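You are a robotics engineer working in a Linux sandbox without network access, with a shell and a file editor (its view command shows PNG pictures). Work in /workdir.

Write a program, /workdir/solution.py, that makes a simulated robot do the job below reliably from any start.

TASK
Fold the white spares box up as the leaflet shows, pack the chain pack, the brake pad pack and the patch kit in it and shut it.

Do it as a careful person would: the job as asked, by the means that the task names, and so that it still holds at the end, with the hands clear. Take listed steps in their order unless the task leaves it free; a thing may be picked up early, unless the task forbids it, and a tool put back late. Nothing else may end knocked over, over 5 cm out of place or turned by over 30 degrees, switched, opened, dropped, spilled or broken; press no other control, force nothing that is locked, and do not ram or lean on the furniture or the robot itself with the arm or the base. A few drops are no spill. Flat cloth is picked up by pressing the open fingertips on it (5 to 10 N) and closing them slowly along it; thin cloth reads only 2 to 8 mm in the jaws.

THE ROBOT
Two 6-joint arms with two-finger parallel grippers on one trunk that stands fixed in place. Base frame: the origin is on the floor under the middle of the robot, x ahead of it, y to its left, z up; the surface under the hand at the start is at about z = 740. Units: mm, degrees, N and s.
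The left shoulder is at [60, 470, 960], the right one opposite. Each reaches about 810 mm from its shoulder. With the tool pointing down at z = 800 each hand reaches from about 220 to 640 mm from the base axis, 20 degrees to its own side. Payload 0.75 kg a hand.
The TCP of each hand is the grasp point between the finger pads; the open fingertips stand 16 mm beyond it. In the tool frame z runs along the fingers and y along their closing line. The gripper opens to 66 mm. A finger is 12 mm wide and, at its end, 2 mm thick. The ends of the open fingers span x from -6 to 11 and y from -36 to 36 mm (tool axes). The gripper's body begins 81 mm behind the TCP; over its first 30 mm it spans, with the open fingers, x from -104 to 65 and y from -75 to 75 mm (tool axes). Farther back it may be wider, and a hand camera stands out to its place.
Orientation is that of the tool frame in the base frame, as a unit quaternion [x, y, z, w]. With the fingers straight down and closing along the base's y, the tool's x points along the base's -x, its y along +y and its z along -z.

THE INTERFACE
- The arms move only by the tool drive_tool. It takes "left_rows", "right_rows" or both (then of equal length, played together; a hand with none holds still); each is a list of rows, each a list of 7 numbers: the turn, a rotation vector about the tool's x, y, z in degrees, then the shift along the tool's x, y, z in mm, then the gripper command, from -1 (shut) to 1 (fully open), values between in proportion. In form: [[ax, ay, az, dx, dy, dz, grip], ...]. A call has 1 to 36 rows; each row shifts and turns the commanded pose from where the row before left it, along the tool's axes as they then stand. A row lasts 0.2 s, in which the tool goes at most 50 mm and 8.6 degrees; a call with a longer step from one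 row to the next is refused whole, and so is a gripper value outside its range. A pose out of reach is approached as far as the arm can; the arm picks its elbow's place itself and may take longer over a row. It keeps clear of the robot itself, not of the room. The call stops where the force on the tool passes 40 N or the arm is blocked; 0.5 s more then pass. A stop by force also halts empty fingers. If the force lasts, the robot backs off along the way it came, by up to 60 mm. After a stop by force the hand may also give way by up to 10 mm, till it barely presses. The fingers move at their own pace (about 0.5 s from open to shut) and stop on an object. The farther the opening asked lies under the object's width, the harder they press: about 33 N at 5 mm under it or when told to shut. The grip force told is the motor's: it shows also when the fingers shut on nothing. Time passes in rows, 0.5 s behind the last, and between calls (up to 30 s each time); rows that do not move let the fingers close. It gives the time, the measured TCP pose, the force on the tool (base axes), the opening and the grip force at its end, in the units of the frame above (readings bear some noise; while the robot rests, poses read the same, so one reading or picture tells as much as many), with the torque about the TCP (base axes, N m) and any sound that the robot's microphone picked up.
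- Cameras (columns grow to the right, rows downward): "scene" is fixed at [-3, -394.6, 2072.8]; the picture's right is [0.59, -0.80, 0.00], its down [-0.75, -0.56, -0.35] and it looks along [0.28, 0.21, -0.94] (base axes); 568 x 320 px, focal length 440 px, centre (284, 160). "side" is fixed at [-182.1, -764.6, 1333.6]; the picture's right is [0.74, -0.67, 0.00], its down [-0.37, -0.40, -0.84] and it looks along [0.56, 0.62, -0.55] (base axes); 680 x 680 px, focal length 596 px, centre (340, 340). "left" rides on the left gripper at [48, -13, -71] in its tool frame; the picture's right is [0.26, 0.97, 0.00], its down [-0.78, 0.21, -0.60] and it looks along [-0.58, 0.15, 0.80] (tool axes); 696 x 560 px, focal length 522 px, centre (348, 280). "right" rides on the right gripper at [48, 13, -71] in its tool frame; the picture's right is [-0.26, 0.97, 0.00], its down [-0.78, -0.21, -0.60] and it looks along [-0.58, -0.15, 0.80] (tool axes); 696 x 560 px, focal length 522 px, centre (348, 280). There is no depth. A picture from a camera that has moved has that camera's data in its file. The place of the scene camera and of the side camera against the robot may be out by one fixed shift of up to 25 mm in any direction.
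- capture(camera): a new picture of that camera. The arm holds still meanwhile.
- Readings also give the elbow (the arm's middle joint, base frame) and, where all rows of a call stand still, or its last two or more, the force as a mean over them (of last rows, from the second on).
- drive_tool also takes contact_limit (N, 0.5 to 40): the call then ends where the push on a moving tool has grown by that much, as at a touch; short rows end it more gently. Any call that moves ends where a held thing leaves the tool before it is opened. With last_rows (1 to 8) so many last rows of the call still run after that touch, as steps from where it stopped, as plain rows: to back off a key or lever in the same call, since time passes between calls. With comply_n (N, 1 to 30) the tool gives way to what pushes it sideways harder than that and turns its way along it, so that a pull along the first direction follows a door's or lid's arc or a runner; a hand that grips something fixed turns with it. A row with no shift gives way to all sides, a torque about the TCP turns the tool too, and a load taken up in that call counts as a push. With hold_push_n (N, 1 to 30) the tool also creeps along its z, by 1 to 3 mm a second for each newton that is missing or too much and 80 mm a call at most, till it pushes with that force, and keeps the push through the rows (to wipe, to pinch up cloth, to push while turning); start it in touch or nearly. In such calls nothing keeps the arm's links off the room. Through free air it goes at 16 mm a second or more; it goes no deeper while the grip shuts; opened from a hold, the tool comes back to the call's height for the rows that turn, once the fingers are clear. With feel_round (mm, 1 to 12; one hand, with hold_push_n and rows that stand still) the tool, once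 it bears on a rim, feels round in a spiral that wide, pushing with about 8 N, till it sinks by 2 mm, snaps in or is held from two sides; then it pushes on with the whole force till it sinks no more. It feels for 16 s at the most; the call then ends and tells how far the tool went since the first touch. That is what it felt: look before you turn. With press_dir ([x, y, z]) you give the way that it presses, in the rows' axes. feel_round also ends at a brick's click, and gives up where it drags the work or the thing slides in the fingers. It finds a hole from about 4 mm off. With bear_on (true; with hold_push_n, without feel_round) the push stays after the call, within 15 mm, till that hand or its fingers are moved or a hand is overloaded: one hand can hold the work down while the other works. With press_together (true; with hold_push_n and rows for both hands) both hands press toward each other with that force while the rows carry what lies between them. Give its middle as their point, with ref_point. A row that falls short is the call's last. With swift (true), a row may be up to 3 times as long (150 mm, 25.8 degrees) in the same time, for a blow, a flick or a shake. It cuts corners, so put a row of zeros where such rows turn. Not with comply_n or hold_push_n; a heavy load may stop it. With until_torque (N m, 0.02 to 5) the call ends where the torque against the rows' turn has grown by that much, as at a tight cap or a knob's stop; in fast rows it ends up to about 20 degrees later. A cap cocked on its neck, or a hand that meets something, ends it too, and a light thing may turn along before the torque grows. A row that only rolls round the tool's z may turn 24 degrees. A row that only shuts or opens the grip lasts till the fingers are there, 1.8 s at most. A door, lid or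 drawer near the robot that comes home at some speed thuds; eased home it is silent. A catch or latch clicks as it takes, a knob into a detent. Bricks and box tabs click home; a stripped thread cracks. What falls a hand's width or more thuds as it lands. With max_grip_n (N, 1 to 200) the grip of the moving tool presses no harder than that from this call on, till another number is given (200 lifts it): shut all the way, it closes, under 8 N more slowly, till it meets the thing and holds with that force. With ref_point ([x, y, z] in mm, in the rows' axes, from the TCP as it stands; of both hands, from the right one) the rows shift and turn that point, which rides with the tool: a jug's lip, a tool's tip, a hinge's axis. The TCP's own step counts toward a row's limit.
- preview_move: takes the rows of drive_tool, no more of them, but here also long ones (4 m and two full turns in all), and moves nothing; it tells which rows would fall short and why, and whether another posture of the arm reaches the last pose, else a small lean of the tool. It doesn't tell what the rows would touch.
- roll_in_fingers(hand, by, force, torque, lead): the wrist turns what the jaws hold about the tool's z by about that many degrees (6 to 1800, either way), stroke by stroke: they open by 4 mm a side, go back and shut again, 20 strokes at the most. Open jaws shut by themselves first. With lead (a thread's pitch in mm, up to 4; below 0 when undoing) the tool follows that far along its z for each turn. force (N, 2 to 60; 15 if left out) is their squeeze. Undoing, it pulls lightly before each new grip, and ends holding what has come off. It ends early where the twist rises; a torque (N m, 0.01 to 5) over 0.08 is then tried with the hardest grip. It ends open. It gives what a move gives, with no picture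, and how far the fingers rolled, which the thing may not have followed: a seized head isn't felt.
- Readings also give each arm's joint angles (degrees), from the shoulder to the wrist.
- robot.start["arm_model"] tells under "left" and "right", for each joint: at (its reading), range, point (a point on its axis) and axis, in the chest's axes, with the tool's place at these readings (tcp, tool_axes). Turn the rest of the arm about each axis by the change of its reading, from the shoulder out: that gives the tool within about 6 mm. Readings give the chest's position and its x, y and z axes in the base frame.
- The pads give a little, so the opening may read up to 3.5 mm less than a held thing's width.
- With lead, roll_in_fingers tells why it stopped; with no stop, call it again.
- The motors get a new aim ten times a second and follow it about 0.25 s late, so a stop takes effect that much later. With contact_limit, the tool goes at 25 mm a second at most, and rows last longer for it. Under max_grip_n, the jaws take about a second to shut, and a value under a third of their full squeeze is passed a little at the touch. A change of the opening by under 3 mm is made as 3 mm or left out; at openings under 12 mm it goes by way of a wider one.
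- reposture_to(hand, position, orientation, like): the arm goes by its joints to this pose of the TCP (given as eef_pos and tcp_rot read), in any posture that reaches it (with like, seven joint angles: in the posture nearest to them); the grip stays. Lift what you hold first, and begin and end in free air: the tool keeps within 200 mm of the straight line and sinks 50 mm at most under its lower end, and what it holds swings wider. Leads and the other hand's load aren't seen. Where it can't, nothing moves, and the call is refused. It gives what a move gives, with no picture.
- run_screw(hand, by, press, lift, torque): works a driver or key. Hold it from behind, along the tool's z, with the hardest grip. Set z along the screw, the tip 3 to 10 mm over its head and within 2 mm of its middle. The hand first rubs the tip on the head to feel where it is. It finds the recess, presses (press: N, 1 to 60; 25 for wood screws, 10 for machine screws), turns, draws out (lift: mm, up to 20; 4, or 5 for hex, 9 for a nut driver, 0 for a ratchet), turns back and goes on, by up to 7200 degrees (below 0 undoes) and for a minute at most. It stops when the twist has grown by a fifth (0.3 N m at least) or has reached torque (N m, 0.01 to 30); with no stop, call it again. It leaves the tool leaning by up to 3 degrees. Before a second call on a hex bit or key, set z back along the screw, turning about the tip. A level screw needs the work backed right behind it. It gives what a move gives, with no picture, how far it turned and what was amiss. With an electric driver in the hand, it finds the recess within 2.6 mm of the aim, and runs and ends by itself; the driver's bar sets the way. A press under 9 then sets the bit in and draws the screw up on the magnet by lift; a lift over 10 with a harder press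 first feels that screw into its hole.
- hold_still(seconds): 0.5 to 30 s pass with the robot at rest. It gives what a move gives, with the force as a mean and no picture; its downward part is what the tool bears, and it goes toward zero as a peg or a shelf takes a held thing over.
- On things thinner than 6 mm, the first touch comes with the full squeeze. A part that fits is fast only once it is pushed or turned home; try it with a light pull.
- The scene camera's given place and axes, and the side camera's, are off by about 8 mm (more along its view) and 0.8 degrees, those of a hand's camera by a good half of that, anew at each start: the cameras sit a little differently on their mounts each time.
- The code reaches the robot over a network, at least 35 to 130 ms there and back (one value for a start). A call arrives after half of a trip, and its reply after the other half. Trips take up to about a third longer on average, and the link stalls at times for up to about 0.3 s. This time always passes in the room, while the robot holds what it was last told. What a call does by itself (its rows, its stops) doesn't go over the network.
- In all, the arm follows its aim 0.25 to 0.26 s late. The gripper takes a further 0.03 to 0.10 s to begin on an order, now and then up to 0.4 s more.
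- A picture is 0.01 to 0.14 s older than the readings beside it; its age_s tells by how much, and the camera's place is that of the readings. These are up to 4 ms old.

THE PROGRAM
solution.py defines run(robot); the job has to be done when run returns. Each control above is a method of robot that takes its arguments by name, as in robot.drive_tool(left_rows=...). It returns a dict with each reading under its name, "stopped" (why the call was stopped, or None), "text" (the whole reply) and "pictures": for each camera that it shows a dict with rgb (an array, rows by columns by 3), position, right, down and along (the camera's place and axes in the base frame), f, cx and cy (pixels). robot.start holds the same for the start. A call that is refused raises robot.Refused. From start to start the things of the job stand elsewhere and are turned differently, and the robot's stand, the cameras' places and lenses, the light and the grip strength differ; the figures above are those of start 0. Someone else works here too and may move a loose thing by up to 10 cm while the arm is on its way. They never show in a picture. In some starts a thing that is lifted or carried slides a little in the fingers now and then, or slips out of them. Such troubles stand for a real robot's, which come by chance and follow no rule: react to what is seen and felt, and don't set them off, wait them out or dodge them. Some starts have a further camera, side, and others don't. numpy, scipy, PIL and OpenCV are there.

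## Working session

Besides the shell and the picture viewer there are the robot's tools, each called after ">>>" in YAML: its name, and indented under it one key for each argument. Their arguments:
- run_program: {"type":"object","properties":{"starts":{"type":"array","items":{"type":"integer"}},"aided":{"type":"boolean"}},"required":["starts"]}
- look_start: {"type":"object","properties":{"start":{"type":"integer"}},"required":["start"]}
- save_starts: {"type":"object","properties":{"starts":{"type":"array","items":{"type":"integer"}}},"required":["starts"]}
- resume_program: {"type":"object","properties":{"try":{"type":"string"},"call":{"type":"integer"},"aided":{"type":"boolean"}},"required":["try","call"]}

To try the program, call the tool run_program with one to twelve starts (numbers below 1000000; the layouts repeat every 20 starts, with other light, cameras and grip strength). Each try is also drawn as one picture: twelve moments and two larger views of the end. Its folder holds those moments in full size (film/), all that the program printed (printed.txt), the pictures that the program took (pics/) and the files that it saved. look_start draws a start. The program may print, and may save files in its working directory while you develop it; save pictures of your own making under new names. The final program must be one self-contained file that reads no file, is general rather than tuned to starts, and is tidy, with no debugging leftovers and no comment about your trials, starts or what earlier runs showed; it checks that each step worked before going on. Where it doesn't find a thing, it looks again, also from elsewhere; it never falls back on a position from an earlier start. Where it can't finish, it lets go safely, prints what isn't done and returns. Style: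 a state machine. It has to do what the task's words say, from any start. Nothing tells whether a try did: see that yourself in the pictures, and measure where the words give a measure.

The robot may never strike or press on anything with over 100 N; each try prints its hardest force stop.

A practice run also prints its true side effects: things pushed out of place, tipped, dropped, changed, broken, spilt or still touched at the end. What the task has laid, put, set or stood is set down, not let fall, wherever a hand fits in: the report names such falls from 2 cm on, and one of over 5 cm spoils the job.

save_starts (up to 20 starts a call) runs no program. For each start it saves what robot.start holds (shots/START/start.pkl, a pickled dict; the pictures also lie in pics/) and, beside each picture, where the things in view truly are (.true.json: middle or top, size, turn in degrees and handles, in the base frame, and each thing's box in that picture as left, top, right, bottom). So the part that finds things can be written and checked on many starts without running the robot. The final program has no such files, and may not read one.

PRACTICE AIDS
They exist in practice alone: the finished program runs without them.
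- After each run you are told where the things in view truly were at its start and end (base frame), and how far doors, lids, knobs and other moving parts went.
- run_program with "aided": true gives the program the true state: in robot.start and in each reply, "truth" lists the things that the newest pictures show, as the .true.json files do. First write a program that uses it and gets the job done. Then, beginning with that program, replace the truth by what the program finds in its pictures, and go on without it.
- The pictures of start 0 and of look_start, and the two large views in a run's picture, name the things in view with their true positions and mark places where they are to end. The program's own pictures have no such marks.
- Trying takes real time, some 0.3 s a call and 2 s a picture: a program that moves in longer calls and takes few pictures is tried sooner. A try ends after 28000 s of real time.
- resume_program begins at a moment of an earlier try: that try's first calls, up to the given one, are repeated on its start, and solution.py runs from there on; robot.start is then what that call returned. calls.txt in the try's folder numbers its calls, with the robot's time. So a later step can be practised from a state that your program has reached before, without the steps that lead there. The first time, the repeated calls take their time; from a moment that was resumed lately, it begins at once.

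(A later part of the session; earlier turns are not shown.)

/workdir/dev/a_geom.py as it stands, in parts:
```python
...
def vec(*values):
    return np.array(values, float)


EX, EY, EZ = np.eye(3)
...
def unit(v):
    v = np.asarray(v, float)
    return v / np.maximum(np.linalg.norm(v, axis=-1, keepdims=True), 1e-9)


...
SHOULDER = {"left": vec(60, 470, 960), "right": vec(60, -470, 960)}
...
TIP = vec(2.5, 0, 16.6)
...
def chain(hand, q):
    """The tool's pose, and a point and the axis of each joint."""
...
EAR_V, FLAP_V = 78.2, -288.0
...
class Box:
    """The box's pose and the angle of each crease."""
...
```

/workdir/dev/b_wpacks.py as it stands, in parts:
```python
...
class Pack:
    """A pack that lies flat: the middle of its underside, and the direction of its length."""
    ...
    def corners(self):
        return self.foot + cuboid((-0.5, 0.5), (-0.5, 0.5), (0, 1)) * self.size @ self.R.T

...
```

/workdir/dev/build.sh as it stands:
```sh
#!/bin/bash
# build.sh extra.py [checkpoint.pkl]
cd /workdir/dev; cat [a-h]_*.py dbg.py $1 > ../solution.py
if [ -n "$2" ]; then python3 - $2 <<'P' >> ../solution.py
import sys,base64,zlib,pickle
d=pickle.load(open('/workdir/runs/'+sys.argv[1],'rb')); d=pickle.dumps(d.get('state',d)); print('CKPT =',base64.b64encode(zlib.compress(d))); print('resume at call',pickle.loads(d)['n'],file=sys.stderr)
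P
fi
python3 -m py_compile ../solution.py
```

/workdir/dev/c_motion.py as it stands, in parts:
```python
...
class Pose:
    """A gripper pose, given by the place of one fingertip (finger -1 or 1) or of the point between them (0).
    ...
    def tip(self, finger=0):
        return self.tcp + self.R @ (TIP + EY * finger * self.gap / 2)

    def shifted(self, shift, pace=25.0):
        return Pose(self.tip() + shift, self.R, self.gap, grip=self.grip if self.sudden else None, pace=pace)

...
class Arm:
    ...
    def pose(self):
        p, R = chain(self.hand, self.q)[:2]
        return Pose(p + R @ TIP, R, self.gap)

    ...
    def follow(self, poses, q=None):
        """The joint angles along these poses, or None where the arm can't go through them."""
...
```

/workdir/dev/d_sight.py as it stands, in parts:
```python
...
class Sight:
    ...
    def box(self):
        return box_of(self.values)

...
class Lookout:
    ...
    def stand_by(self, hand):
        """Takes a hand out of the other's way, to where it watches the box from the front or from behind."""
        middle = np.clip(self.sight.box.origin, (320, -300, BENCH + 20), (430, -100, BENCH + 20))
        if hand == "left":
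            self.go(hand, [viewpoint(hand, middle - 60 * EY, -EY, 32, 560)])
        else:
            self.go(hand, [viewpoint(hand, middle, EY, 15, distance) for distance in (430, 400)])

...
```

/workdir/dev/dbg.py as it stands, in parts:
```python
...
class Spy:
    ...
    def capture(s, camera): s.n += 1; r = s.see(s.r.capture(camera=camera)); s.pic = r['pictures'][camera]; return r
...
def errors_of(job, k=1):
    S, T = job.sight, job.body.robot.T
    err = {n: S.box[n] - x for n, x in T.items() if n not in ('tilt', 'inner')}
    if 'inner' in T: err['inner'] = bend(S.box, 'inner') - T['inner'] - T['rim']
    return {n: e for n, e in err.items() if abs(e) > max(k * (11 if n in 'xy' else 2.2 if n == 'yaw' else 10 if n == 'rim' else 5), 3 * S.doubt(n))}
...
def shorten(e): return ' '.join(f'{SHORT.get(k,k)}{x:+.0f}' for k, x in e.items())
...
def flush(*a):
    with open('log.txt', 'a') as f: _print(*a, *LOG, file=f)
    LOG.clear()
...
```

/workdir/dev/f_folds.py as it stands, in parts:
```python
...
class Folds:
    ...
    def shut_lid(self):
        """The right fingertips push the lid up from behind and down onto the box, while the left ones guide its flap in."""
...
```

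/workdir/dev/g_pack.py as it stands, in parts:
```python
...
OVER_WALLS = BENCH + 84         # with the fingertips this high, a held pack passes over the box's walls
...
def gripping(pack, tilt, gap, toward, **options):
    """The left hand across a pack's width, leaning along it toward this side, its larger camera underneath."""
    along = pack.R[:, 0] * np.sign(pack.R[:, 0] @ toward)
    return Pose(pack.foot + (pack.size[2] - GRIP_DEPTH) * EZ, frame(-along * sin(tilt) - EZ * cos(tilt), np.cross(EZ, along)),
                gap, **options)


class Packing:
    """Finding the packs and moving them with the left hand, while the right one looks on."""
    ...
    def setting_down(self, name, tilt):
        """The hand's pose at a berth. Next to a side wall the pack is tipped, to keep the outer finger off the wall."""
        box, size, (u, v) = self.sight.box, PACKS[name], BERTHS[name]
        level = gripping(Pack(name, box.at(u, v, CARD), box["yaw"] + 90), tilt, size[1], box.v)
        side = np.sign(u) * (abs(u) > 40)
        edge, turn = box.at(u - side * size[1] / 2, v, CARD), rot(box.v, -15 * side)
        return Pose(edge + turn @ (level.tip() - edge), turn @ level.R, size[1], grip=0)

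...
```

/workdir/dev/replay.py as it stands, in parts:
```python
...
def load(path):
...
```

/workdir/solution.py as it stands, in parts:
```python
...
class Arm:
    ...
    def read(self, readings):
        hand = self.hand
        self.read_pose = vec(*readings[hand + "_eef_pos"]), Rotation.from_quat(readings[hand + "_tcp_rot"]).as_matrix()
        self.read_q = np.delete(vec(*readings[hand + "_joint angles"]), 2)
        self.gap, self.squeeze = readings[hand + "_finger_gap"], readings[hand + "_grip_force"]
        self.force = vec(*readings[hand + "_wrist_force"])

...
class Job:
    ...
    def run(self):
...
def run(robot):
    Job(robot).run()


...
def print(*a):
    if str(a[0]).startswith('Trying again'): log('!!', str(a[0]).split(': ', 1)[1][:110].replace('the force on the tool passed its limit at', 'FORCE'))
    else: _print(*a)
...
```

View /workdir/runs/082_start5/film.png

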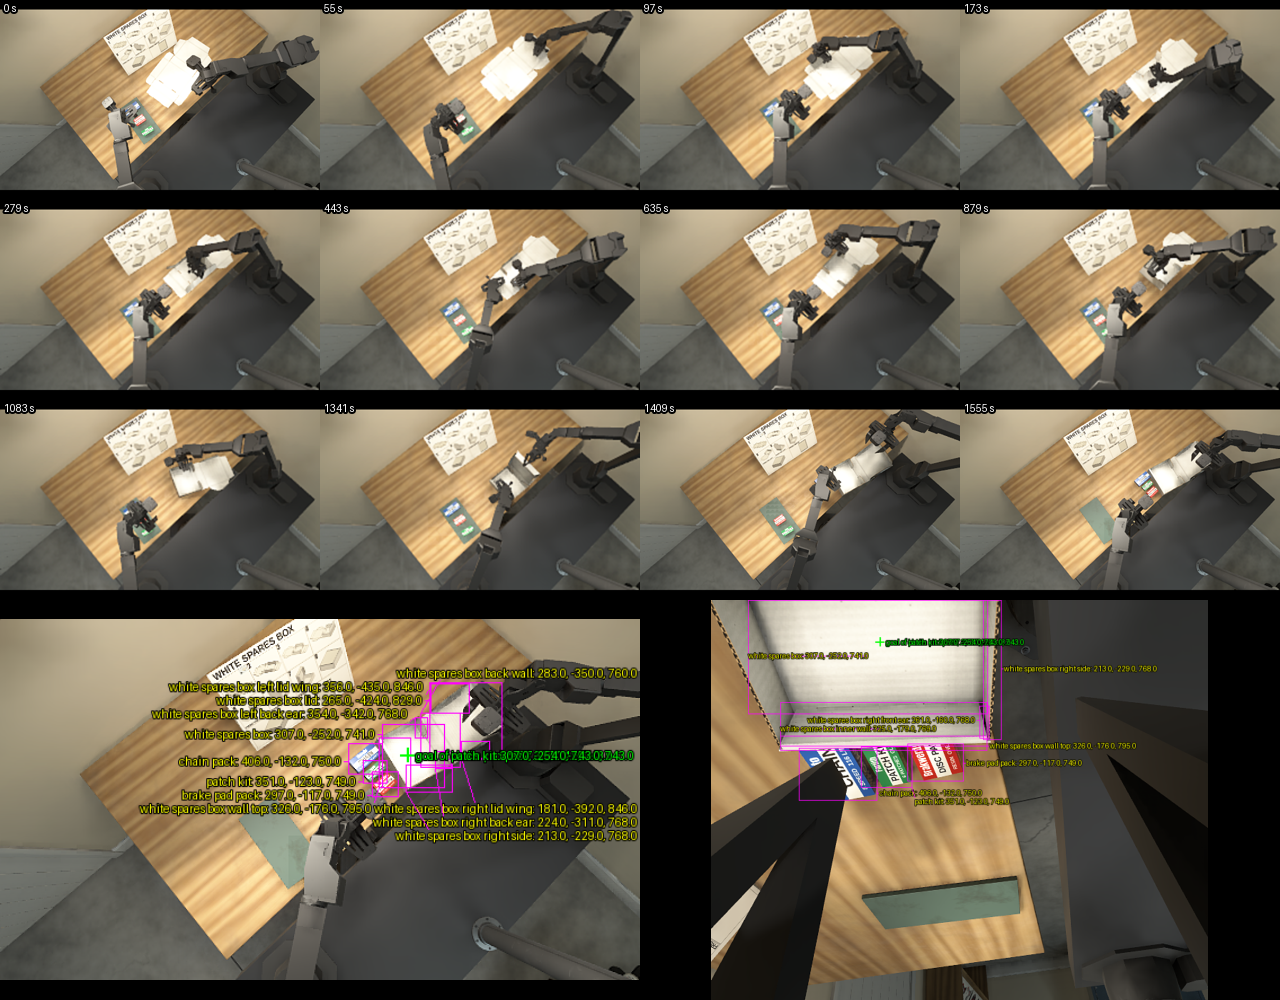

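```bash
cd /workdir/runs/082_start5; sed -n '582,600p' calls.txt | cut -c1-200; ls pics | awk -F_ '$1>=575' | head -0; ls pics | grep png | tail -75 | head -30 | tr '\n' ' '; cat /workdir/dev/mont.py | head -20; cat /workdir/dev/c_motion.py
```

```text
582 1375.3 s drive_tool
583 1375.3 s capture
584 1375.4 s capture
585 1381.4 s drive_tool
586 1381.5 s capture
587 1388.7 s drive_tool
588 1388.8 s capture
589 1390.4 s drive_tool
590 1390.5 s capture
591 1392.6 s drive_tool
592 1394.1 s drive_tool
593 1395.7 s drive_tool
594 1399.3 s drive_tool
595 1399.4 s capture
596 1399.7 s capture
597 1399.8 s capture
598 1402.3 s drive_tool
599 1403.7 s drive_tool
600 1404.7 s drive_tool
574_right.png 581_left.png 582_right.png 584_right.png 590_left.png 591_right.png 593_right.png 598_left.png 599_right.png 601_right.png 608_left.png 609_right.png 614_left.png 618_right.png 626_right.png 628_right.png 636_right.png 640_left.png 641_right.png 643_scene.png 645_left.png 647_left.png 652_right.png 653_right.png 654_scene.png 659_right.png 661_left.png 662_scene.png 664_left.png 666_left.png import sys
from PIL import Image, ImageDraw
def mont(files,out,cols=3,rot=0,scale=1.0):
    ims=[Image.open(f).convert('RGB').rotate(rot) for f in files]
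    ims=[i.resize((int(i.width*scale),int(i.height*scale)),Image.LANCZOS) for i in ims]
    w=max(i.width for i in ims);h=max(i.height for i in ims)
    W=Image.new('RGB',(w*cols,h*((len(ims)+cols-1)//cols)))
    for k,i in enumerate(ims):
        ImageDraw.Draw(i).text((3,3),files[k].split('/')[-1],fill=(255,255,0))
        W.paste(i,((k%cols)*w,(k//cols)*h))
    W.save(out)
if __name__=='__main__':
    mont(sys.argv[5:],sys.argv[1],int(sys.argv[2]),int(sys.argv[3]),float(sys.argv[4]))


# ---------------------------------------------------------------- moving the arms

STIFFNESS = vec(1.6, 4.6, 3.9, 0.8, 1.1, 0.75)              # N m for a degree of each joint
LAG_BAND = vec(0.3, 0.63, 0.47, 0.18, 0.16, 0.3)            # degrees by which friction holds a joint back
STAND_X, STAND_TOP = 176.0, 848.0                           # the robot's own stand, with a margin
BOARD_Y, PACK_TOP = -15.0, 769.0                            # the packs lie to the left of this
NO_PUSH = np.zeros(3)
GRIPPER_BODY = {hand: np.vstack(gripper_parts(hand, 0)[4:]) for hand in HANDS}


class Setback(Exception):
    """A step went wrong in a way that a new look and a new try may mend."""


class OutOfReach(Setback):
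    """An arm can't get to where it is needed."""


class Pose:
    """A gripper pose, given by the place of one fingertip (finger -1 or 1) or of the point between them (0).

    `push` is the force that this point is to exert, `grip` the opening asked for where it isn't `gap`,
    and `pace` the millimetres of a row on the way here.
    """

    def __init__(self, tip, R, gap, finger=0, push=NO_PUSH, grip=None, pace=25.0):
        lever = R @ (TIP + EY * finger * gap / 2)
        self.tcp, self.R, self.gap, self.pace = tip - lever, R, gap, pace
        self.wrench = np.r_[push, np.cross(lever, push)]
        self.grip = gap if grip is None else grip
        self.sudden = grip is not None

    def tip(self, finger=0):
        return self.tcp + self.R @ (TIP + EY * finger * self.gap / 2)

    def shifted(self, shift, pace=25.0):
        return Pose(self.tip() + shift, self.R, self.gap, grip=self.grip if self.sudden else None, pace=pace)

    def rows_from(self, start):
        turn = np.linalg.norm(to_rotvec(start.R.T @ self.R))
        return max(1, int(np.ceil(max(np.linalg.norm(self.tcp - start.tcp) / self.pace, turn / min(self.pace / 2, 6.5),
                                      np.linalg.norm((self.wrench - start.wrench)[:3]) / 6) - 1e-6)))

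    def steps_from(self, start, count):
        turn = to_rotvec(start.R.T @ self.R)
        for t in np.arange(1, count + 1) / count:
            yield (start.tcp + (self.tcp - start.tcp) * t, start.R @ from_rotvec(turn * t),
                   start.wrench + (self.wrench - start.wrench) * t,
                   self.grip if self.sudden or start.sudden else start.grip + (self.grip - start.grip) * t)


def sag(hand, q):
    """The degrees by which each joint has to be asked for more, for the arm's own weight."""
    p, R, points, axes = chain(hand, q)
    weights = ((points[2], 4.9, 2), (points[3], 3.7, 3), (p - 115 * R[:, 2], 4.9, 6))
    return sum(w * (np.cross(at - points, EZ) * axes).sum(1) * (np.arange(6) < joints)
               for at, w, joints in weights) / 1000 / STIFFNESS


class Arm:
    """One arm: what it reads, where it truly is and what it has been told."""

    def __init__(self, hand, readings):
        self.hand = hand
        self.offset, self.bias = np.zeros(6), np.zeros(6)
        self.read(readings)
        self.restart(self.read_pose)

    def read(self, readings):
        hand = self.hand
        self.read_pose = vec(*readings[hand + "_eef_pos"]), Rotation.from_quat(readings[hand + "_tcp_rot"]).as_matrix()
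        self.read_q = np.delete(vec(*readings[hand + "_joint angles"]), 2)
        self.gap, self.squeeze = readings[hand + "_finger_gap"], readings[hand + "_grip_force"]
        self.force = vec(*readings[hand + "_wrist_force"])

    def restart(self, told):
        self.told = told
        self.aim, self.lag = self.pose(), np.zeros(6)

    @property
    def q(self):
        return self.read_q + self.offset

    def pose(self):
        p, R = chain(self.hand, self.q)[:2]
        return Pose(p + R @ TIP, R, self.gap)

    def recalibrate(self, offset):
        """Takes new joint offsets; the pose last aimed at moves with them, since the arm doesn't."""
        (p0, R0), (p1, R1) = (chain(self.hand, self.read_q + o)[:2] for o in (self.offset, offset))
        self.aim.tcp, self.aim.R = self.aim.tcp + p1 - p0, R1 @ R0.T @ self.aim.R
        self.offset = offset.copy()

    def follow(self, poses, q=None):
        """The joint angles along these poses, or None where the arm can't go through them."""
        path = []
        for start, end in zip(poses[:1] + poses, poses):
            count = 1 + int(np.linalg.norm(to_rotvec(start.R.T @ end.R)) / 6)
            for tcp, R, _, _ in end.steps_from(start, count):
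                q = joints_for(self.hand, tcp, R, q)
                if q is None or (path and abs(q - path[-1]).max() > 45):
                    return None
                parts = GRIPPER_BODY[self.hand] @ R.T + tcp
                floor = np.where(parts[:, 0] < STAND_X, STAND_TOP, np.where(parts[:, 1] > BOARD_Y, PACK_TOP + 6, BENCH + 4))
                if (parts[:, 2] < floor).any():
                    return None
                path.append(q)

    def strain(self, poses):
        """How awkward these poses are: the wrist's travel, its nearness to its limits and the arm's stretch."""
        path = self.follow(poses)
        if path is None:
            return np.inf
        return (abs(np.diff(path[:, 3:], axis=0)).sum() / 3 + 8 * max(0, 15 - abs(path[:, 4]).min())
                + 3 * max(0, abs(path[:, [3, 5]]).max() - 150) + 3 * max(0, 45 - path[:, 2].min()))

    def rows(self, steps):
        """Rows of drive_tool for these steps, allowing for the joints' offsets, friction and give."""
        q, lag, (p, R), rows = self.q, self.lag, self.told, []
        moved = np.zeros(6)
        for tcp, axes, wrench, grip in steps:
            goal = joints_for(self.hand, tcp, axes, q)
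            if goal is None:
                raise OutOfReach("a pose is out of reach")
            change = goal - q
            moved = np.where(change * moved > 0, moved, 0) + change
            lag = np.clip(lag + 4 * change, -LAG_BAND, LAG_BAND)
            give = jacobian(self.hand, goal).T @ (wrench * np.repeat((np.degrees(1), 1), 3)) / 1000 / STIFFNESS
            q = goal
            told_q = goal - self.offset + sag(self.hand, goal) + self.bias + lag + give
            to_p, to_R = chain(self.hand, told_q)[:2]
            turn, shift = to_rotvec(R.T @ to_R), R.T @ (to_p - p)
            turn, shift = (a * min(1, most / max(np.linalg.norm(a), 1e-9)) for a, most in ((turn, 8.5), (shift, 49)))
            rows.append([float(a) for a in (*turn, *shift, np.clip(2 * grip / FULL_GAP - 1, -1, 1))])
            p, R = p + R @ shift, R @ from_rotvec(turn)
        return rows, ((p, R), told_q, lag, moved)

    def settle(self, plan, touching):
        """Notes what was told, and learns from where the arm came to rest in free air."""
        self.told, told_q, self.lag, moved = plan
        if not touching:
            LAGS.append((self.hand, self.q, told_q - self.read_q - sag(self.hand, self.q), moved, self.bias, self.force)) #dev
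            lag = told_q - self.read_q - sag(self.hand, self.q) - self.bias
            surprise = np.where(abs(moved) > 1.0, 0.4 * (lag - self.lag), lag - lag.clip(-LAG_BAND, LAG_BAND))
            bias = np.clip(self.bias + surprise, -1.5, 1.5)
            self.lag, self.bias = np.clip(lag + self.bias - bias, -LAG_BAND, LAG_BAND), bias


class Body:
    """Both arms, and the calls that move them."""

    def __init__(self, robot):
        self.robot = robot
        self.arms = {hand: Arm(hand, robot.start) for hand in HANDS}
        self.clicks = 0

    def note(self, reply):
        for arm in self.arms.values():
            arm.read(reply)
        self.clicks += sum(line.count("click") for line in reply["text"].split("\n") if "heard" in line)

    def dwell(self, seconds):
        self.note(self.robot.hold_still(seconds=seconds))

    def anchor(self, hand):
        """Tells an arm in free air to go where it is, so that its command is known."""
        arm = self.arms[hand]
        p, R = chain(hand, arm.read_q + sag(hand, arm.q))[:2]
        self.note(self.robot.reposture_to(hand=hand, position=p.tolist(), like=np.insert(arm.read_q, 2, 0).tolist(),
                                          orientation=Rotation.from_matrix(R).as_quat().tolist()))
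        arm.restart((p, R))

    def play(self, steps, aims, touching, options):
        """Runs the steps in calls of drive_tool. Card that springs out of the fingers ends a call but not the move."""
        while any(steps.values()):
            plans = {hand: self.arms[hand].rows(steps[hand][:36]) for hand in steps}
            reply = self.robot.drive_tool(**{hand + "_rows": rows for hand, (rows, _) in plans.items()}, **options)
            self.note(reply)
            done = 36
            if reply["stopped"] or "out of reach" in reply["text"]:
                for hand in steps:
                    self.arms[hand].restart(self.arms[hand].read_pose)
                slip = re.search(r"row (\d+).*left the tool", reply["stopped"] or "")
                if not slip or not touching:
                    log(*(l[:200] for l in reply["text"].split("\n") if "reach" in l)) #dev
                    raise Setback(reply["stopped"]) if reply["stopped"] else OutOfReach("a pose is out of reach")
                done = int(slip[1])
                log('(slip)') #dev
            else:
                for hand, (_, plan) in plans.items():
                    self.arms[hand].settle(plan, touching)
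            steps = {hand: rest[done:] for hand, rest in steps.items()}
        for hand, aim in aims.items():
            self.arms[hand].aim = copy.copy(aim)

    def together(self, paths, touching=False, **options):
        """Moves the hands straight from pose to pose, in step."""
        steps, aims = {hand: [] for hand in paths}, {hand: self.arms[hand].aim for hand in paths}
        for poses in zip(*paths.values()):
            count = max(pose.rows_from(aims[hand]) for hand, pose in zip(paths, poses))
            for hand, pose in zip(paths, poses):
                steps[hand] += pose.steps_from(aims[hand], count)
                aims[hand] = pose
        self.play(steps, aims, touching, options)

    def move(self, hand, *poses, **options):
        self.together({hand: poses}, **options)

    def work(self, hand, *poses, **options):
        """Moves in touch with something."""
        self.together({hand: poses}, touching=True, **options)

    def travel(self, hand, pose, height):
        """Goes to a pose by way of a height, turning the joints evenly in between."""
        arm = self.arms[hand]
        start, end = (p.shifted(EZ * max(0, height - p.tip()[2]), 35) for p in (arm.aim, pose))
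        q0, q1 = arm.follow([start], arm.q), arm.follow([end])
        if q0 is None or q1 is None:
            raise OutOfReach("a pose is out of reach")
        way = [arm.aim, start]
        for t in np.linspace(0, 1, 2 + int(abs(q1 - q0).max() / 5))[1:]:
            p, R = chain(hand, (q0 + (q1 - q0) * t)[0])[:2]
            tip = p + R @ TIP
            way.append(Pose(np.r_[tip[:2], max(tip[2], height)], R, pose.gap, grip=pose.grip, pace=40))
        self.move(hand, *way[1:], pose)
```

```bash
cd /workdir/runs/082_start5; ls pics | grep png | tail -100 | head -26 | tr '\n' ' '; cd /workdir/dev; python3 - <<'E'
import pickle,glob,sys
sys.path.insert(0,'.')
exec(open('../solution.py').read().split('def run(robot):')[0])
for f in sorted(glob.glob('../runs/082_start5/look_5[789]*.pkl')):
    d=pickle.load(open(f,'rb')); T=d['T']; print(f[-7:], round(T['x']),round(T['y']),round(T['yaw']), d['ok'], list(d['pics']))
E
```

```text
503_right.png 505_right.png 510_left.png 511_right.png 513_right.png 518_left.png 519_right.png 521_right.png 527_left.png 528_right.png 531_right.png 537_left.png 538_right.png 540_right.png 546_left.png 547_right.png 549_right.png 555_left.png 556_right.png 558_right.png 563_left.png 564_right.png 566_right.png 571_left.png 572_right.png 574_right.png 570.pkl 351 -130 -2 True ['right']
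572.pkl 351 -130 -2 True ['right']
579.pkl 351 -130 -2 True ['right']
584.pkl 350 -126 -2 True ['left', 'right']
595.pkl 307 -252 -14 False ['right']
597.pkl 307 -252 -14 False ['right', 'scene']
```

```bash
cd /workdir/runs/082_start5/pics; python3 /workdir/dev/mont.py /tmp/m.png 3 0 0.6 590_left.png 591_right.png 593_right.png 598_left.png 599_right.png 601_right.png; ls | grep png | sed -n '95,200p' | tail -70 | head -12| tr '\n' ' '; python3 - <<'E'
import json,glob
for f in sorted(glob.glob('*.json'))[-130:]:
    pass
print(json.load(open('593_right.json')).keys())
E
```

```text
429_right.png 431_right.png 437_left.png 438_right.png 440_right.png 444_left.png 463_left.png 464_right.png 466_right.png 472_left.png 473_right.png 476_right.png dict_keys(['position', 'right', 'down', 'along', 'f', 'cx', 'cy', 'age_s'])
```

View /tmp/m.png

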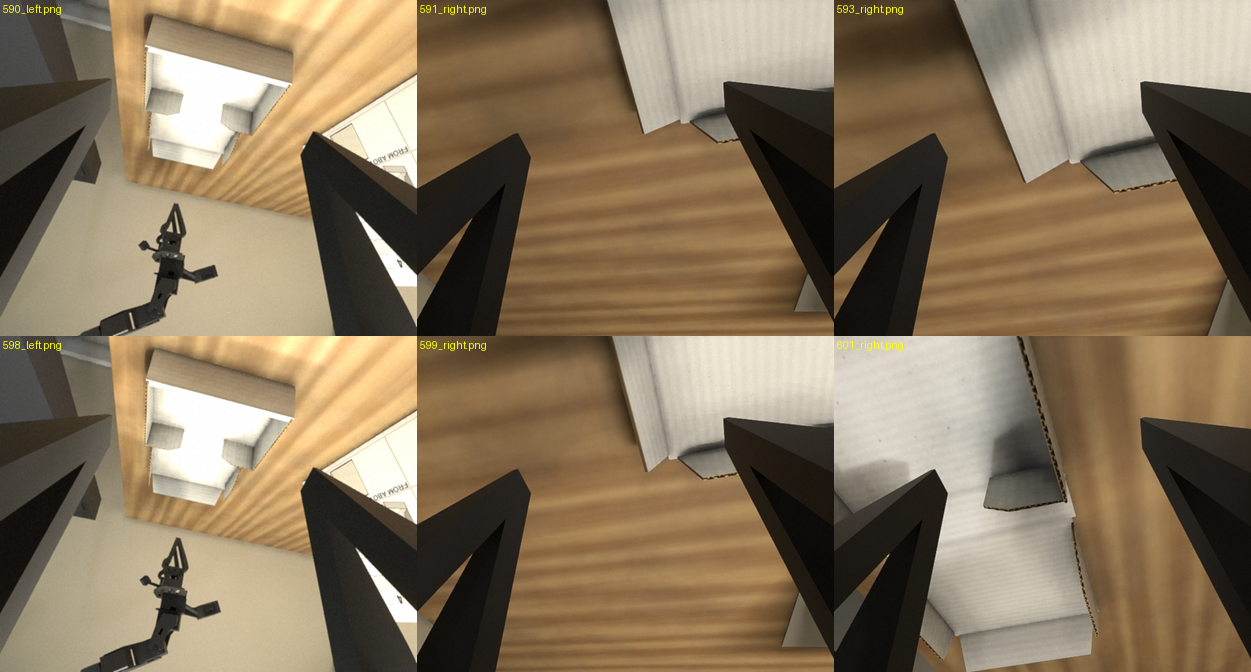

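```bash
cd /workdir/runs/082_start5/pics; python3 /workdir/dev/mont.py /tmp/m.png 4 0 0.45 641_right.png 643_scene.png 645_left.png 647_left.png 652_right.png 653_right.png 654_scene.png 659_right.png; sed -n 1,76p /workdir/dev/b_wpacks.py | head -0
```

```text
(no output)
```

View /tmp/m.png

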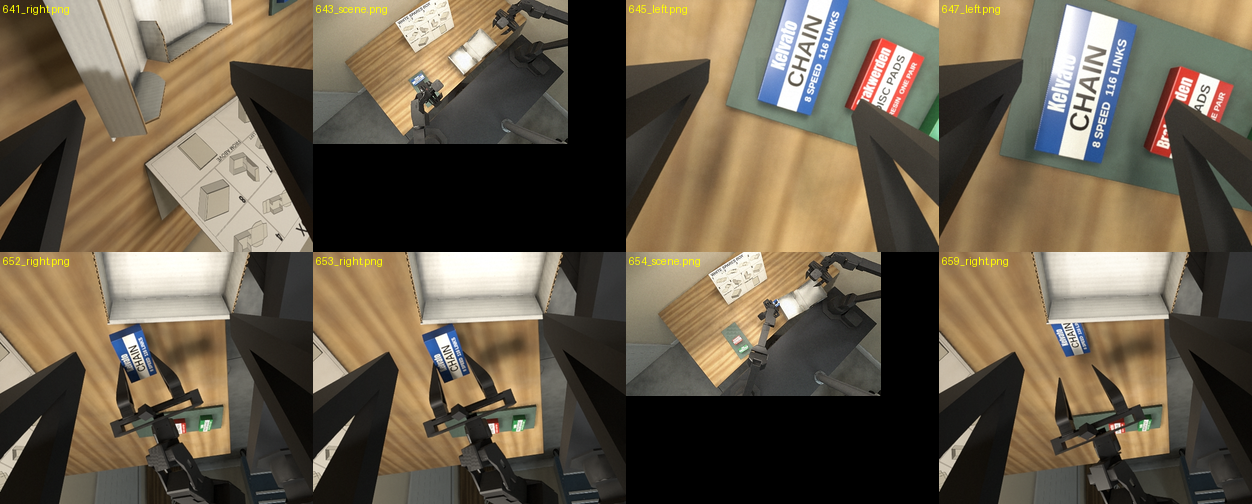

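```bash
cd /workdir/dev; cat a_geom.py | sed -n '1,232p' | grep -v '^\s*$' | cut -c1-190
```

```text
"""Folds a roll-end mailer box from its flat blank, packs three spares in it and shuts it."""
import copy
import re
from collections import Counter
import cv2
import numpy as np
from scipy.ndimage import map_coordinates
from scipy.spatial.transform import Rotation
# ---------------------------------------------------------------- geometry
def vec(*values):
    return np.array(values, float)
EX, EY, EZ = np.eye(3)
BENCH = 740.0
def unit(v):
    v = np.asarray(v, float)
    return v / np.maximum(np.linalg.norm(v, axis=-1, keepdims=True), 1e-9)
def cos(degrees):
    return np.cos(np.radians(degrees))
def sin(degrees):
    return np.sin(np.radians(degrees))
def wrap(degrees):
    return (degrees + 180) % 360 - 180
def rot(axis, degrees):
    x, y, z = axis
    k = np.array([[0, -z, y], [z, 0, -x], [-y, x, 0]])
    return np.eye(3) + sin(degrees) * k + (1 - cos(degrees)) * k @ k
def from_rotvec(v):
    return rot(unit(v), np.linalg.norm(v))
def to_rotvec(R):
    return Rotation.from_matrix(R).as_rotvec(degrees=True)
def frame(z, y):
    """The tool's axes for fingers that point along z and close along y."""
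    z = unit(z)
    y = unit(np.asarray(y, float) - z * np.dot(y, z))
    return np.column_stack([np.cross(y, z), y, z])
DOWN = frame(-EZ, EY)
# ---------------------------------------------------------------- the arms
HANDS = ("left", "right")
MIRROR = {"left": -1, "right": 1}
SHOULDER = {"left": vec(60, 470, 960), "right": vec(60, -470, 960)}
UPPER_ARM, FOREARM, HAND = vec(59.55, 0, 300), 300.0, 199.75
FLANGE_TO_TOOL = np.array([[0, 0, 1], [0, 1, 0], [-1, 0, 0]], float)
JOINT_MIN, JOINT_MAX = vec(-175, -104, 2, -175, -105, -175), vec(175, 70, 178, 175, 126, 175)
TIP = vec(2.5, 0, 16.6)
FULL_GAP = 66.0
def chain(hand, q):
    """The tool's pose, and a point and the axis of each joint."""
    s = MIRROR[hand]
    waist = rot(EZ, s * q[0])
    upper = waist @ rot(EY, q[1])
    fore = upper @ rot(EY, q[2] - 90)
    rolled = fore @ rot(EX, s * q[3])
    bent = rolled @ rot(EY, q[4])
    elbow = SHOULDER[hand] + upper @ UPPER_ARM
    wrist = elbow + fore[:, 0] * FOREARM
    points = np.array([SHOULDER[hand], SHOULDER[hand], elbow, wrist, wrist, wrist])
    axes = np.array([s * EZ, waist[:, 1], waist[:, 1], s * fore[:, 0], rolled[:, 1], s * bent[:, 0]])
    return wrist + bent[:, 0] * HAND, bent @ rot(EX, s * q[5]) @ FLANGE_TO_TOOL, points, axes
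def joints_for(hand, p, R, near=None):
    """The joint angles for a tool pose, with the wrist turned like `near` if given; None out of reach."""
    s = MIRROR[hand]
    flange = R @ FLANGE_TO_TOOL.T
    d = p - flange[:, 0] * HAND - SHOULDER[hand]
    out, reach, upper = np.hypot(d[0], d[1]), np.linalg.norm(d), np.linalg.norm(UPPER_ARM)
    c = (upper ** 2 + reach ** 2 - FOREARM ** 2) / (2 * upper * reach)
    if abs(c) > 1:
        return None
    rise = np.arctan2(d[2], out) + np.arccos(c)
    waist = np.degrees(np.arctan2(d[1], d[0]))
    shoulder = np.degrees(np.arctan2(UPPER_ARM[2], UPPER_ARM[0]) - rise)
    pitch = -np.degrees(np.arctan2(d[2] - upper * np.sin(rise), out - upper * np.cos(rise)))
    M = (rot(EZ, waist) @ rot(EY, pitch)).T @ flange
    roll, bend, spin = np.degrees([np.arctan2(M[1, 0], -M[2, 0]), np.arccos(np.clip(M[0, 0], -1, 1)),
                                   np.arctan2(M[0, 1], M[0, 2])])
    arm = (s * waist, shoulder, pitch + 90 - shoulder)
    postures = (vec(*arm, s * roll, bend, s * spin), vec(*arm, wrap(s * roll + 180), -bend, wrap(s * spin + 180)))
    q = postures[0] if near is None else min(postures, key=lambda c: abs(wrap(c[3] - near[3])))
    return q if (q >= JOINT_MIN).all() and (q <= JOINT_MAX).all() else None
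def jacobian(hand, q):
    """The TCP's shift (mm) and the tool's turn (degrees) for a degree of each joint."""
    p, _, points, axes = chain(hand, q)
    return np.vstack([np.radians(np.cross(axes, p - points)).T, axes.T])
def cuboid(xs, ys, zs):
    return np.array([(x, y, z) for x in xs for y in ys for z in zs], float)
def gripper_parts(hand, gap):
    """Convex parts of a gripper as corner points in its tool frame."""
    tip = cuboid((-2.3, 7.4), (0, 1.6), (16.6,))
    waist = cuboid((-20, 18), (4.7, 22.5), (-32,))
    heel = cuboid((-25, 28), (6, 28), (-42, -73))
    parts = [(np.vstack(ends) + (0, gap / 2, 0)) * (1, side, 1)
             for side in (-1, 1) for ends in ((tip, waist), (waist, heel))]
    return parts + [cuboid((-26, 22), (-76, 76), (-80, -101)),
                    cuboid((22, 65), MIRROR[hand] * vec(1, 25), (-66, -92)),
                    cuboid((-105, -30), (-25, 25), (-88, -132)),
                    cuboid((-32, 28), (-28, 28), (-101, -225))]
def arm_parts(hand, q):
    """Convex parts of an arm behind its gripper, in the base frame."""
    _, _, points, _ = chain(hand, q)
    ball = np.vstack([np.eye(3), -np.eye(3), cuboid(*[(-0.6, 0.6)] * 3)])
    foot = SHOULDER[hand] - 120 * EZ
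    links = ((foot, points[1], 95), (points[1], points[2], 75), (points[2], points[3], 52))
    return [np.vstack([a + radius * ball, b + radius * ball]) for a, b, radius in links]
# ---------------------------------------------------------------- the box
# Box frame: origin under the middle of the base, u across, v toward the rolled front wall, w up.
CARD = 3.0
HALF_U, HALF_V, WALL, RIM = 96.5, 81.5, 53.3, 6.6
EAR_V, FLAP_V = 78.2, -288.0
def symmetric(half):
    return half + [(-u, v) for u, v in reversed(half)]
def make_panels():
    """name: (parent, a point on its crease, the crease's axis, outline in the flat blank)."""
    panels = {
        "base": (None, (0, 0), EX, symmetric([(96.5, -81.5), (96.5, 81.5)])),
        "front": ("base", (0, 81.5), EX, symmetric([(97.8, 81.5), (97.8, 134.8)])),
        "rim": ("front", (0, 134.8), EX, symmetric([(94.3, 134.8), (94.3, 141.4)])),
        "inner": ("rim", (0, 141.4), EX, symmetric([(94.2, 141.4), (91.4, 193.5), (71, 193.5), (68, 196.4),
                                                    (38, 196.4), (35, 193.5)])),
        "back": ("base", (0, -81.5), -EX, symmetric([(96.5, -134.5), (96.5, -81.5)])),
        "lid": ("back", (0, -134.5), -EX, symmetric([(92.5, -288), (92.5, -134.5)])),
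        "flap": ("lid", (0, -288), -EX, symmetric([(76, -334), (88.2, -288)]))}
    wing = [(92.5, -282.3), (137.7, -264.8), (137.7, -191), (125.5, -168), (114.4, -153), (101.4, -143), (92.5, -140)]
    side = [(96.5, -78.2), (150, -78.2), (150, 78.2), (96.5, 78.2)]
    ear = [(99, 78.2), (148.3, 78.2), (148.3, 118.8), (138.2, 139), (99, 139)]
    for name, s in (("far", 1), ("near", -1)):
        def mirrored(outline, t=1):
            return [(s * u, t * v) for u, v in outline][::s * t]
        panels[name + " side"] = ("base", (s * 96.5, 0), -s * EY, mirrored(side))
        panels[name + " front ear"] = (name + " side", (s * 124, 78.2), EX, mirrored(ear))
        panels[name + " back ear"] = (name + " side", (s * 124, -78.2), -EX, mirrored(ear, -1))
        panels[name + " wing"] = ("lid", (s * 92.5, -211), -s * EY, mirrored(wing))
    return {name: (parent, vec(*point, CARD / 2), axis, np.array(outline, float))
            for name, (parent, point, axis, outline) in panels.items()}
PANELS = make_panels()
CREASES = [name for name in PANELS if name != "base"]
SLOTS = [np.array([(s * 53.3 + du, v) for du, v in ((-18.2, 73.3), (-18.2, 77.6), (18.2, 77.6), (18.2, 73.3))])
         for s in (-1, 1)]
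class Box:
    """The box's pose and the angle of each crease."""
    POSE = ["x", "y", "z", "roll", "pitch", "yaw"]
    def __init__(self, **values):
        self.values = {**dict.fromkeys(self.POSE + CREASES, 0.0), "z": BENCH, **values}
        v = self.values
        self.origin = vec(v["x"], v["y"], v["z"])
        self.R = from_rotvec((v["roll"], v["pitch"], 0)) @ rot(EZ, v["yaw"])
        self.u, self.v = self.R[:, 0], self.R[:, 1]
        self.placed = {"base": (self.R, self.origin)}
        for name in CREASES:
            parent, point, axis, _ = PANELS[name]
            R, t = self.placed[parent]
            turn = rot(axis, v[name])
            self.placed[name] = (R @ turn, R @ (point - turn @ point) + t)
    def __getitem__(self, name):
        return self.values[name]
    def but(self, changes):
        return Box(**{**self.values, **changes})
    def at(self, u, v, w=0.0, panel="base"):
        """Where a point of the flat blank is now."""
        R, t = self.placed[panel]
        return R @ vec(u, v, w) + t
    def crease(self, name):
        parent, point, axis, _ = PANELS[name]
        R, t = self.placed[parent]
        return R @ point + t, R @ axis
def creases_of(name):
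    """The two creases of the front wall's rim lie so close together that they are worked as one."""
    return ("rim", "inner") if name == "inner" else (name,)
def bend(box, name):
    return sum(box[crease] for crease in creases_of(name))
def middle_of(box, panel):
    outline = PANELS[panel][3]
    return box.at(*(outline.min(0) + outline.max(0)) / 2, CARD, panel)
```

```bash
cd /workdir/dev; cat replay.py; python3 mont.py /tmp/m.png 2 0 1.15 ../runs/082_start5/pics/643_scene.png ../runs/082_start5/pics/654_scene.png
```

```text
"""replay.py out.png run/look_NNN.pkl ... : refits logged looks offline and draws them"""
import sys,glob,types
src=''.join(open(f).read() for f in sorted(glob.glob('/workdir/dev/[a-h]_*.py'))+['/workdir/dev/dbg.py']); exec(compile(src,'sol','exec'))
def load(path):
    d=pickle.load(open(path if path.startswith('/') else '/workdir/runs/'+path,'rb')); st=d['state']
    if 'pic' in d: d['pics']={d['camera']:d['pic']}; d['kw']={'least':12}
    pics={c:{**p,'rgb':cv2.imdecode(p['rgb'],1)} for c,p in d['pics'].items()}
    robot=types.SimpleNamespace(T={},capture=lambda camera:{'pictures':pics})
    body=types.SimpleNamespace(robot=robot,arms={})
    for h in HANDS:
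        a=Arm.__new__(Arm); a.aim=Pose.__new__(Pose); body.arms[h]=a
    S=Sight.__new__(Sight); S.body=body
    job=types.SimpleNamespace(body=body,sight=S); load_state(job,st)
    return S,d
def errors(box,T): return ' '.join(f'{SHORT.get(k,k)}{box[k]-x:+.1f}' for k,x in T.items() if k!='tilt' and abs(box[k]-x)>(1.9 if k in('x','y') else .7 if k=='yaw' else 2.5))
if __name__=='__main__':
    ims=[]
    for p in sys.argv[2:]:
        if '.pkl' not in p: a,b=p.split('/'); p=glob.glob(f'/workdir/runs/{a}*/look_{b}.pkl')[0]
        S,d=load(p); before=errors(S.box,d['T']); ok=S.look(*d['pics'],**d['kw']); f=S.fit
        print(p[14:],ok,f.count,round(f.share,2),round(f.surprise),'| before',before,'| after',errors(f.box,d['T']))
        ims+=[cv2.resize(im,(464,373),interpolation=cv2.INTER_AREA) if len(ims)+len(sys.argv)>4 else cv2.resize(im,(696,560)) for im in overlay(f)]
    n=3 if len(sys.argv)>4 else 2; ims=[cv2.resize(im,(464,373) if n==3 else (696,560)) for im in ims]
    while len(ims)%n: ims.append(ims[0]*0)
    Image.fromarray(np.vstack([np.hstack(ims[i:i+n]) for i in range(0,len(ims),n)])).save(sys.argv[1])
```

View /tmp/m.png

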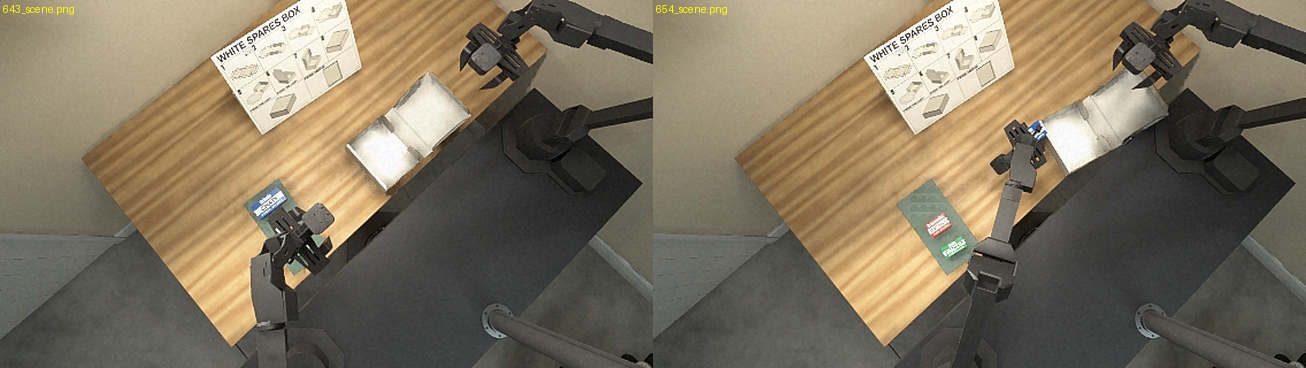

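```bash
cd /workdir/dev; cat > /tmp/t.py <<'E'
exec(open('/workdir/dev/replay.py').read().split("if __name__")[0])
S,d=load('082_start5/look_584.pkl'); box=S.box
arm=S.body.arms['left']; P=Packing.__new__(Packing); P.sight=S
for foot,yaw in ((vec(480,256,748),-94),(vec(471,88,748),-78)):
  pack=Pack('chain pack',foot,yaw); print(pack.size)
  for tilt in (22,28):
    g=gripping(pack,tilt,52,unit(SHOULDER['left']-foot)+EY)
    C=np.vstack([np.c_[pack.corners()[:,:2],np.full(len(pack.corners()),foot[2])]]); loc=(C-g.tip())@g.R
    down=P.setting_down('chain pack',tilt)
    a=Pose(np.r_[g.tip()[:2],OVER_WALLS],g.R,52); b=down.shifted((OVER_WALLS-down.tip()[2])*EZ)
    q0,q1=arm.follow([a]),arm.follow([b]); out=[]
    for t in np.linspace(0,1,9):
        p,R=chain('left',(q0+(q1-q0)*t)[0])[:2]; tip=p+R@TIP; tip[2]=max(tip[2],OVER_WALLS); W=loc@R.T+tip; k=W[:,2].argmin()
        out.append(f'{W[k,1]:.0f}:{W[k,2]-740:.0f}')
    print(tilt,out)
S,d=load('082_start5/look_595.pkl'); print(S.body.arms['left'].pose().tip(), S.body.arms['left'].aim.tip())
Image.fromarray(cv2.imdecode(d['pics']['right']['rgb'],1)[100:420,120:480]).resize((720,640)).save('/tmp/m.png')
E
python3 /tmp/t.py
```

```text
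[105.  52.  20.]
22 ['310:75', '163:73', '116:71', '67:69', '16:68', '-35:67', '-85:67', '-134:67', '-180:69']
28 ['310:75', '165:72', '122:70', '74:68', '25:67', '-27:66', '-79:66', '-130:67', '-180:69']
[105.  52.  20.]
22 ['134:75', '3:74', '-26:73', '-54:72', '-81:71', '-107:70', '-133:70', '-157:69', '-180:69']
28 ['134:75', '4:74', '-23:73', '-50:72', '-77:71', '-104:70', '-130:70', '-155:69', '-180:69']
[ 400.1 -127.6  815.7] [ 404.4 -127.7  824. ]
```

View /tmp/m.png

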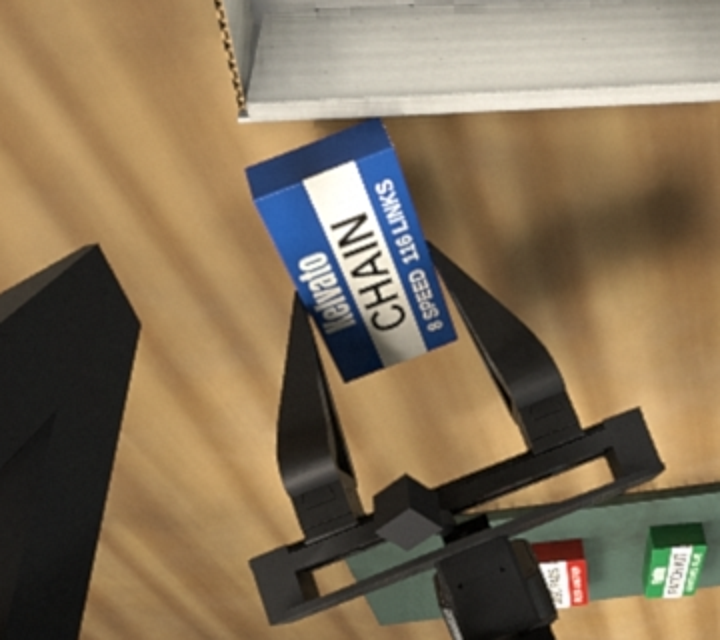

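```bash
cd /workdir/dev
cat e_hinge.py | grep -v '^\s*$'; cat > z.py <<'E'
def begin(job):
    self=job.folds; r=job.body.robot
    work=self.body.work
    def stepwise(hand,*poses,**k):
        if hand!='left': return work(hand,*poses,**k)
        for p in poses:
            work(hand,p,**k); T=r.T; arm=self.arms['left']
            tb=Box(**{k:x for k,x in T.items() if k!='tilt'}); Rf,tf=tb.placed['flap']; loc=Rf.T@(arm.pose().tip()-tf)
            flush(f"{T['back']:.0f},{T['lid']:.0f},{T['flap']:.0f} y{T['y']:.0f} on flap r={FLAP_V-loc[1]:.0f} off={-loc[2]:.0f} err",(arm.pose().tip()-p.tip()).round(), shorten(errors_of(job,.3)))
        r.capture(camera='left'); r.capture(camera='right')
        try: r.capture(camera='side')
        except Exception: pass
        raise StopIteration
    self.body.work=stepwise
    job.lookout.stand_by('left'); self.shut_lid()
E
./build.sh z.py 082_start4/ck_shut.pkl
```

```text
# ---------------------------------------------------------------- working a crease
LENGTH = {"far side": 53.5, "near side": 53.5, "far wing": 45.2, "near wing": 45.2, "flap": 46.0, "inner": 55.4,
          "front": 61.0}
GRASP_AT = {"far side": (0, 30, -30), "near side": (0, 30, -30), "far wing": (17,), "near wing": (-17,),
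            "flap": (0, 30, -30), "inner": (0,), "front": (0,)}
SET_SHARE = 0.6                 # of the angle at which a crease is held for some seconds, this much stays
LEVEL = -2.8                    # the lean at which one open fingertip stands on card and the other on the bench
def sprung_back(name, peak):
    return max(0.0, 0.577 * (peak - 14.8 * len(creases_of(name))))
class Hinge:
    """The plane across a crease: `out` along the unfolded panel, `up` from its parent, `along` the crease."""
    def __init__(self, box, name, along=0.0, flip=1, slant=0.0):
        first = creases_of(name)[0]
        point, self.axis = box.crease(first)
        self.up = box.placed[PANELS[first][0]][0][:, 2]
        self.out = np.cross(self.up, self.axis)
        self.origin = point + self.axis * along + self.out * (RIM / 2 if name == "inner" else 0)
        self.outer, self.inner, self.slant = flip, -flip, slant
    def at(self, out, up):
        return self.origin + self.out * out + self.up * up
    def polar(self, radius, angle):
        return self.at(radius * cos(angle), radius * sin(angle))
    def axes(self, lean):
        """Fingers that close across the crease, the hand leaning toward the parent by this angle."""
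        across = self.out * cos(lean) + self.up * sin(lean)
        return rot(across, self.slant) @ frame(self.out * sin(lean) - self.up * cos(lean), self.outer * across)
    def thumb(self, inset, lean, gap, height=0.0, press=0.0, pull=0.0, **options):
        """The inner fingertip on the parent panel, this far from the crease."""
        return Pose(self.at(-inset, CARD / 2 + height), self.axes(lean), gap, self.inner,
                    -self.up * press - self.out * pull, **options)
def astride(hinge, height, lean, gap, **options):
    """The outer fingertip on an upright wall's outside, this high over its crease."""
    return Pose(hinge.at(CARD / 2, height), hinge.axes(lean), gap, hinge.outer, **options)
def gap_on_edge(length, inset, angle, lean):
    """The opening at which the outer finger keeps the hold that it took on the edge of a panel at this angle."""
    depth = length * sin(angle)
    across = depth + inset * sin(lean)
    return inset * cos(lean) + np.sqrt(max(0.0, length ** 2 - across ** 2)) - 0.1 * depth
def fold_over_path(length, angle, goal):
    """The thumb's inset, and the leans and openings that take the outer fingertip round the crease toward the goal."""
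    inset = min(length + 5, FULL_GAP - 5.5 - length * (cos(angle) - 0.1 * sin(angle)))
    first, last = FULL_GAP - inset, np.clip(0.55 * inset, 17, 26)
    path, peak = [], angle
    for turn in np.linspace(0, goal, 17)[1:]:
        radius = first + (last - first) * min(1, turn / 90)
        tip = vec(inset + radius * cos(turn) + CARD / 2 * sin(turn), radius * sin(turn) - CARD / 2 * (1 + cos(turn)))
        lean, gap = np.degrees(np.arctan2(tip[1], tip[0])), min(FULL_GAP, np.linalg.norm(tip))
        edge = vec(inset + length * cos(turn), length * sin(turn))
        if lean > 48 or gap < 14 or edge @ (cos(lean) - 0.1 * sin(lean), sin(lean) + 0.1 * cos(lean)) < 2:
            break
        path.append((lean, gap))
        peak = turn
    return inset, path, peak
def swung(box, angle):
    """The box with its lid swung up by this angle: the back wall takes most of it until it stands upright."""
    lid = max(angle - 90, angle / 5.5)
    return box.but({"back": angle - lid, "lid": lid})
def pinch(box, panel, spot, toward, flip, gap=0.0, sink=0.0, **options):
    """A finger on each face of a panel, their tips at a spot of the flat blank and pointing `toward` in its plane."""
    R = box.placed[panel][0]
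    return Pose(box.at(*spot, CARD / 2, panel) - sink * EZ, frame(R @ vec(*toward, 0), flip * R[:, 2]), gap, **options)
def backed_off(pose, distance, pace=25.0):
    return pose.shifted(-distance * pose.R[:, 2], pace)
def leaning(hand, tip, tilt, spin=0.0):
    """Fingers that point down and, by this tilt, away from the hand's shoulder."""
    away = unit((tip - SHOULDER[hand]) * (1, 1, 0))
    return frame(away * sin(tilt) - EZ * cos(tilt), np.cross(EZ, away)) @ rot(EZ, spin)resume at call 545
```

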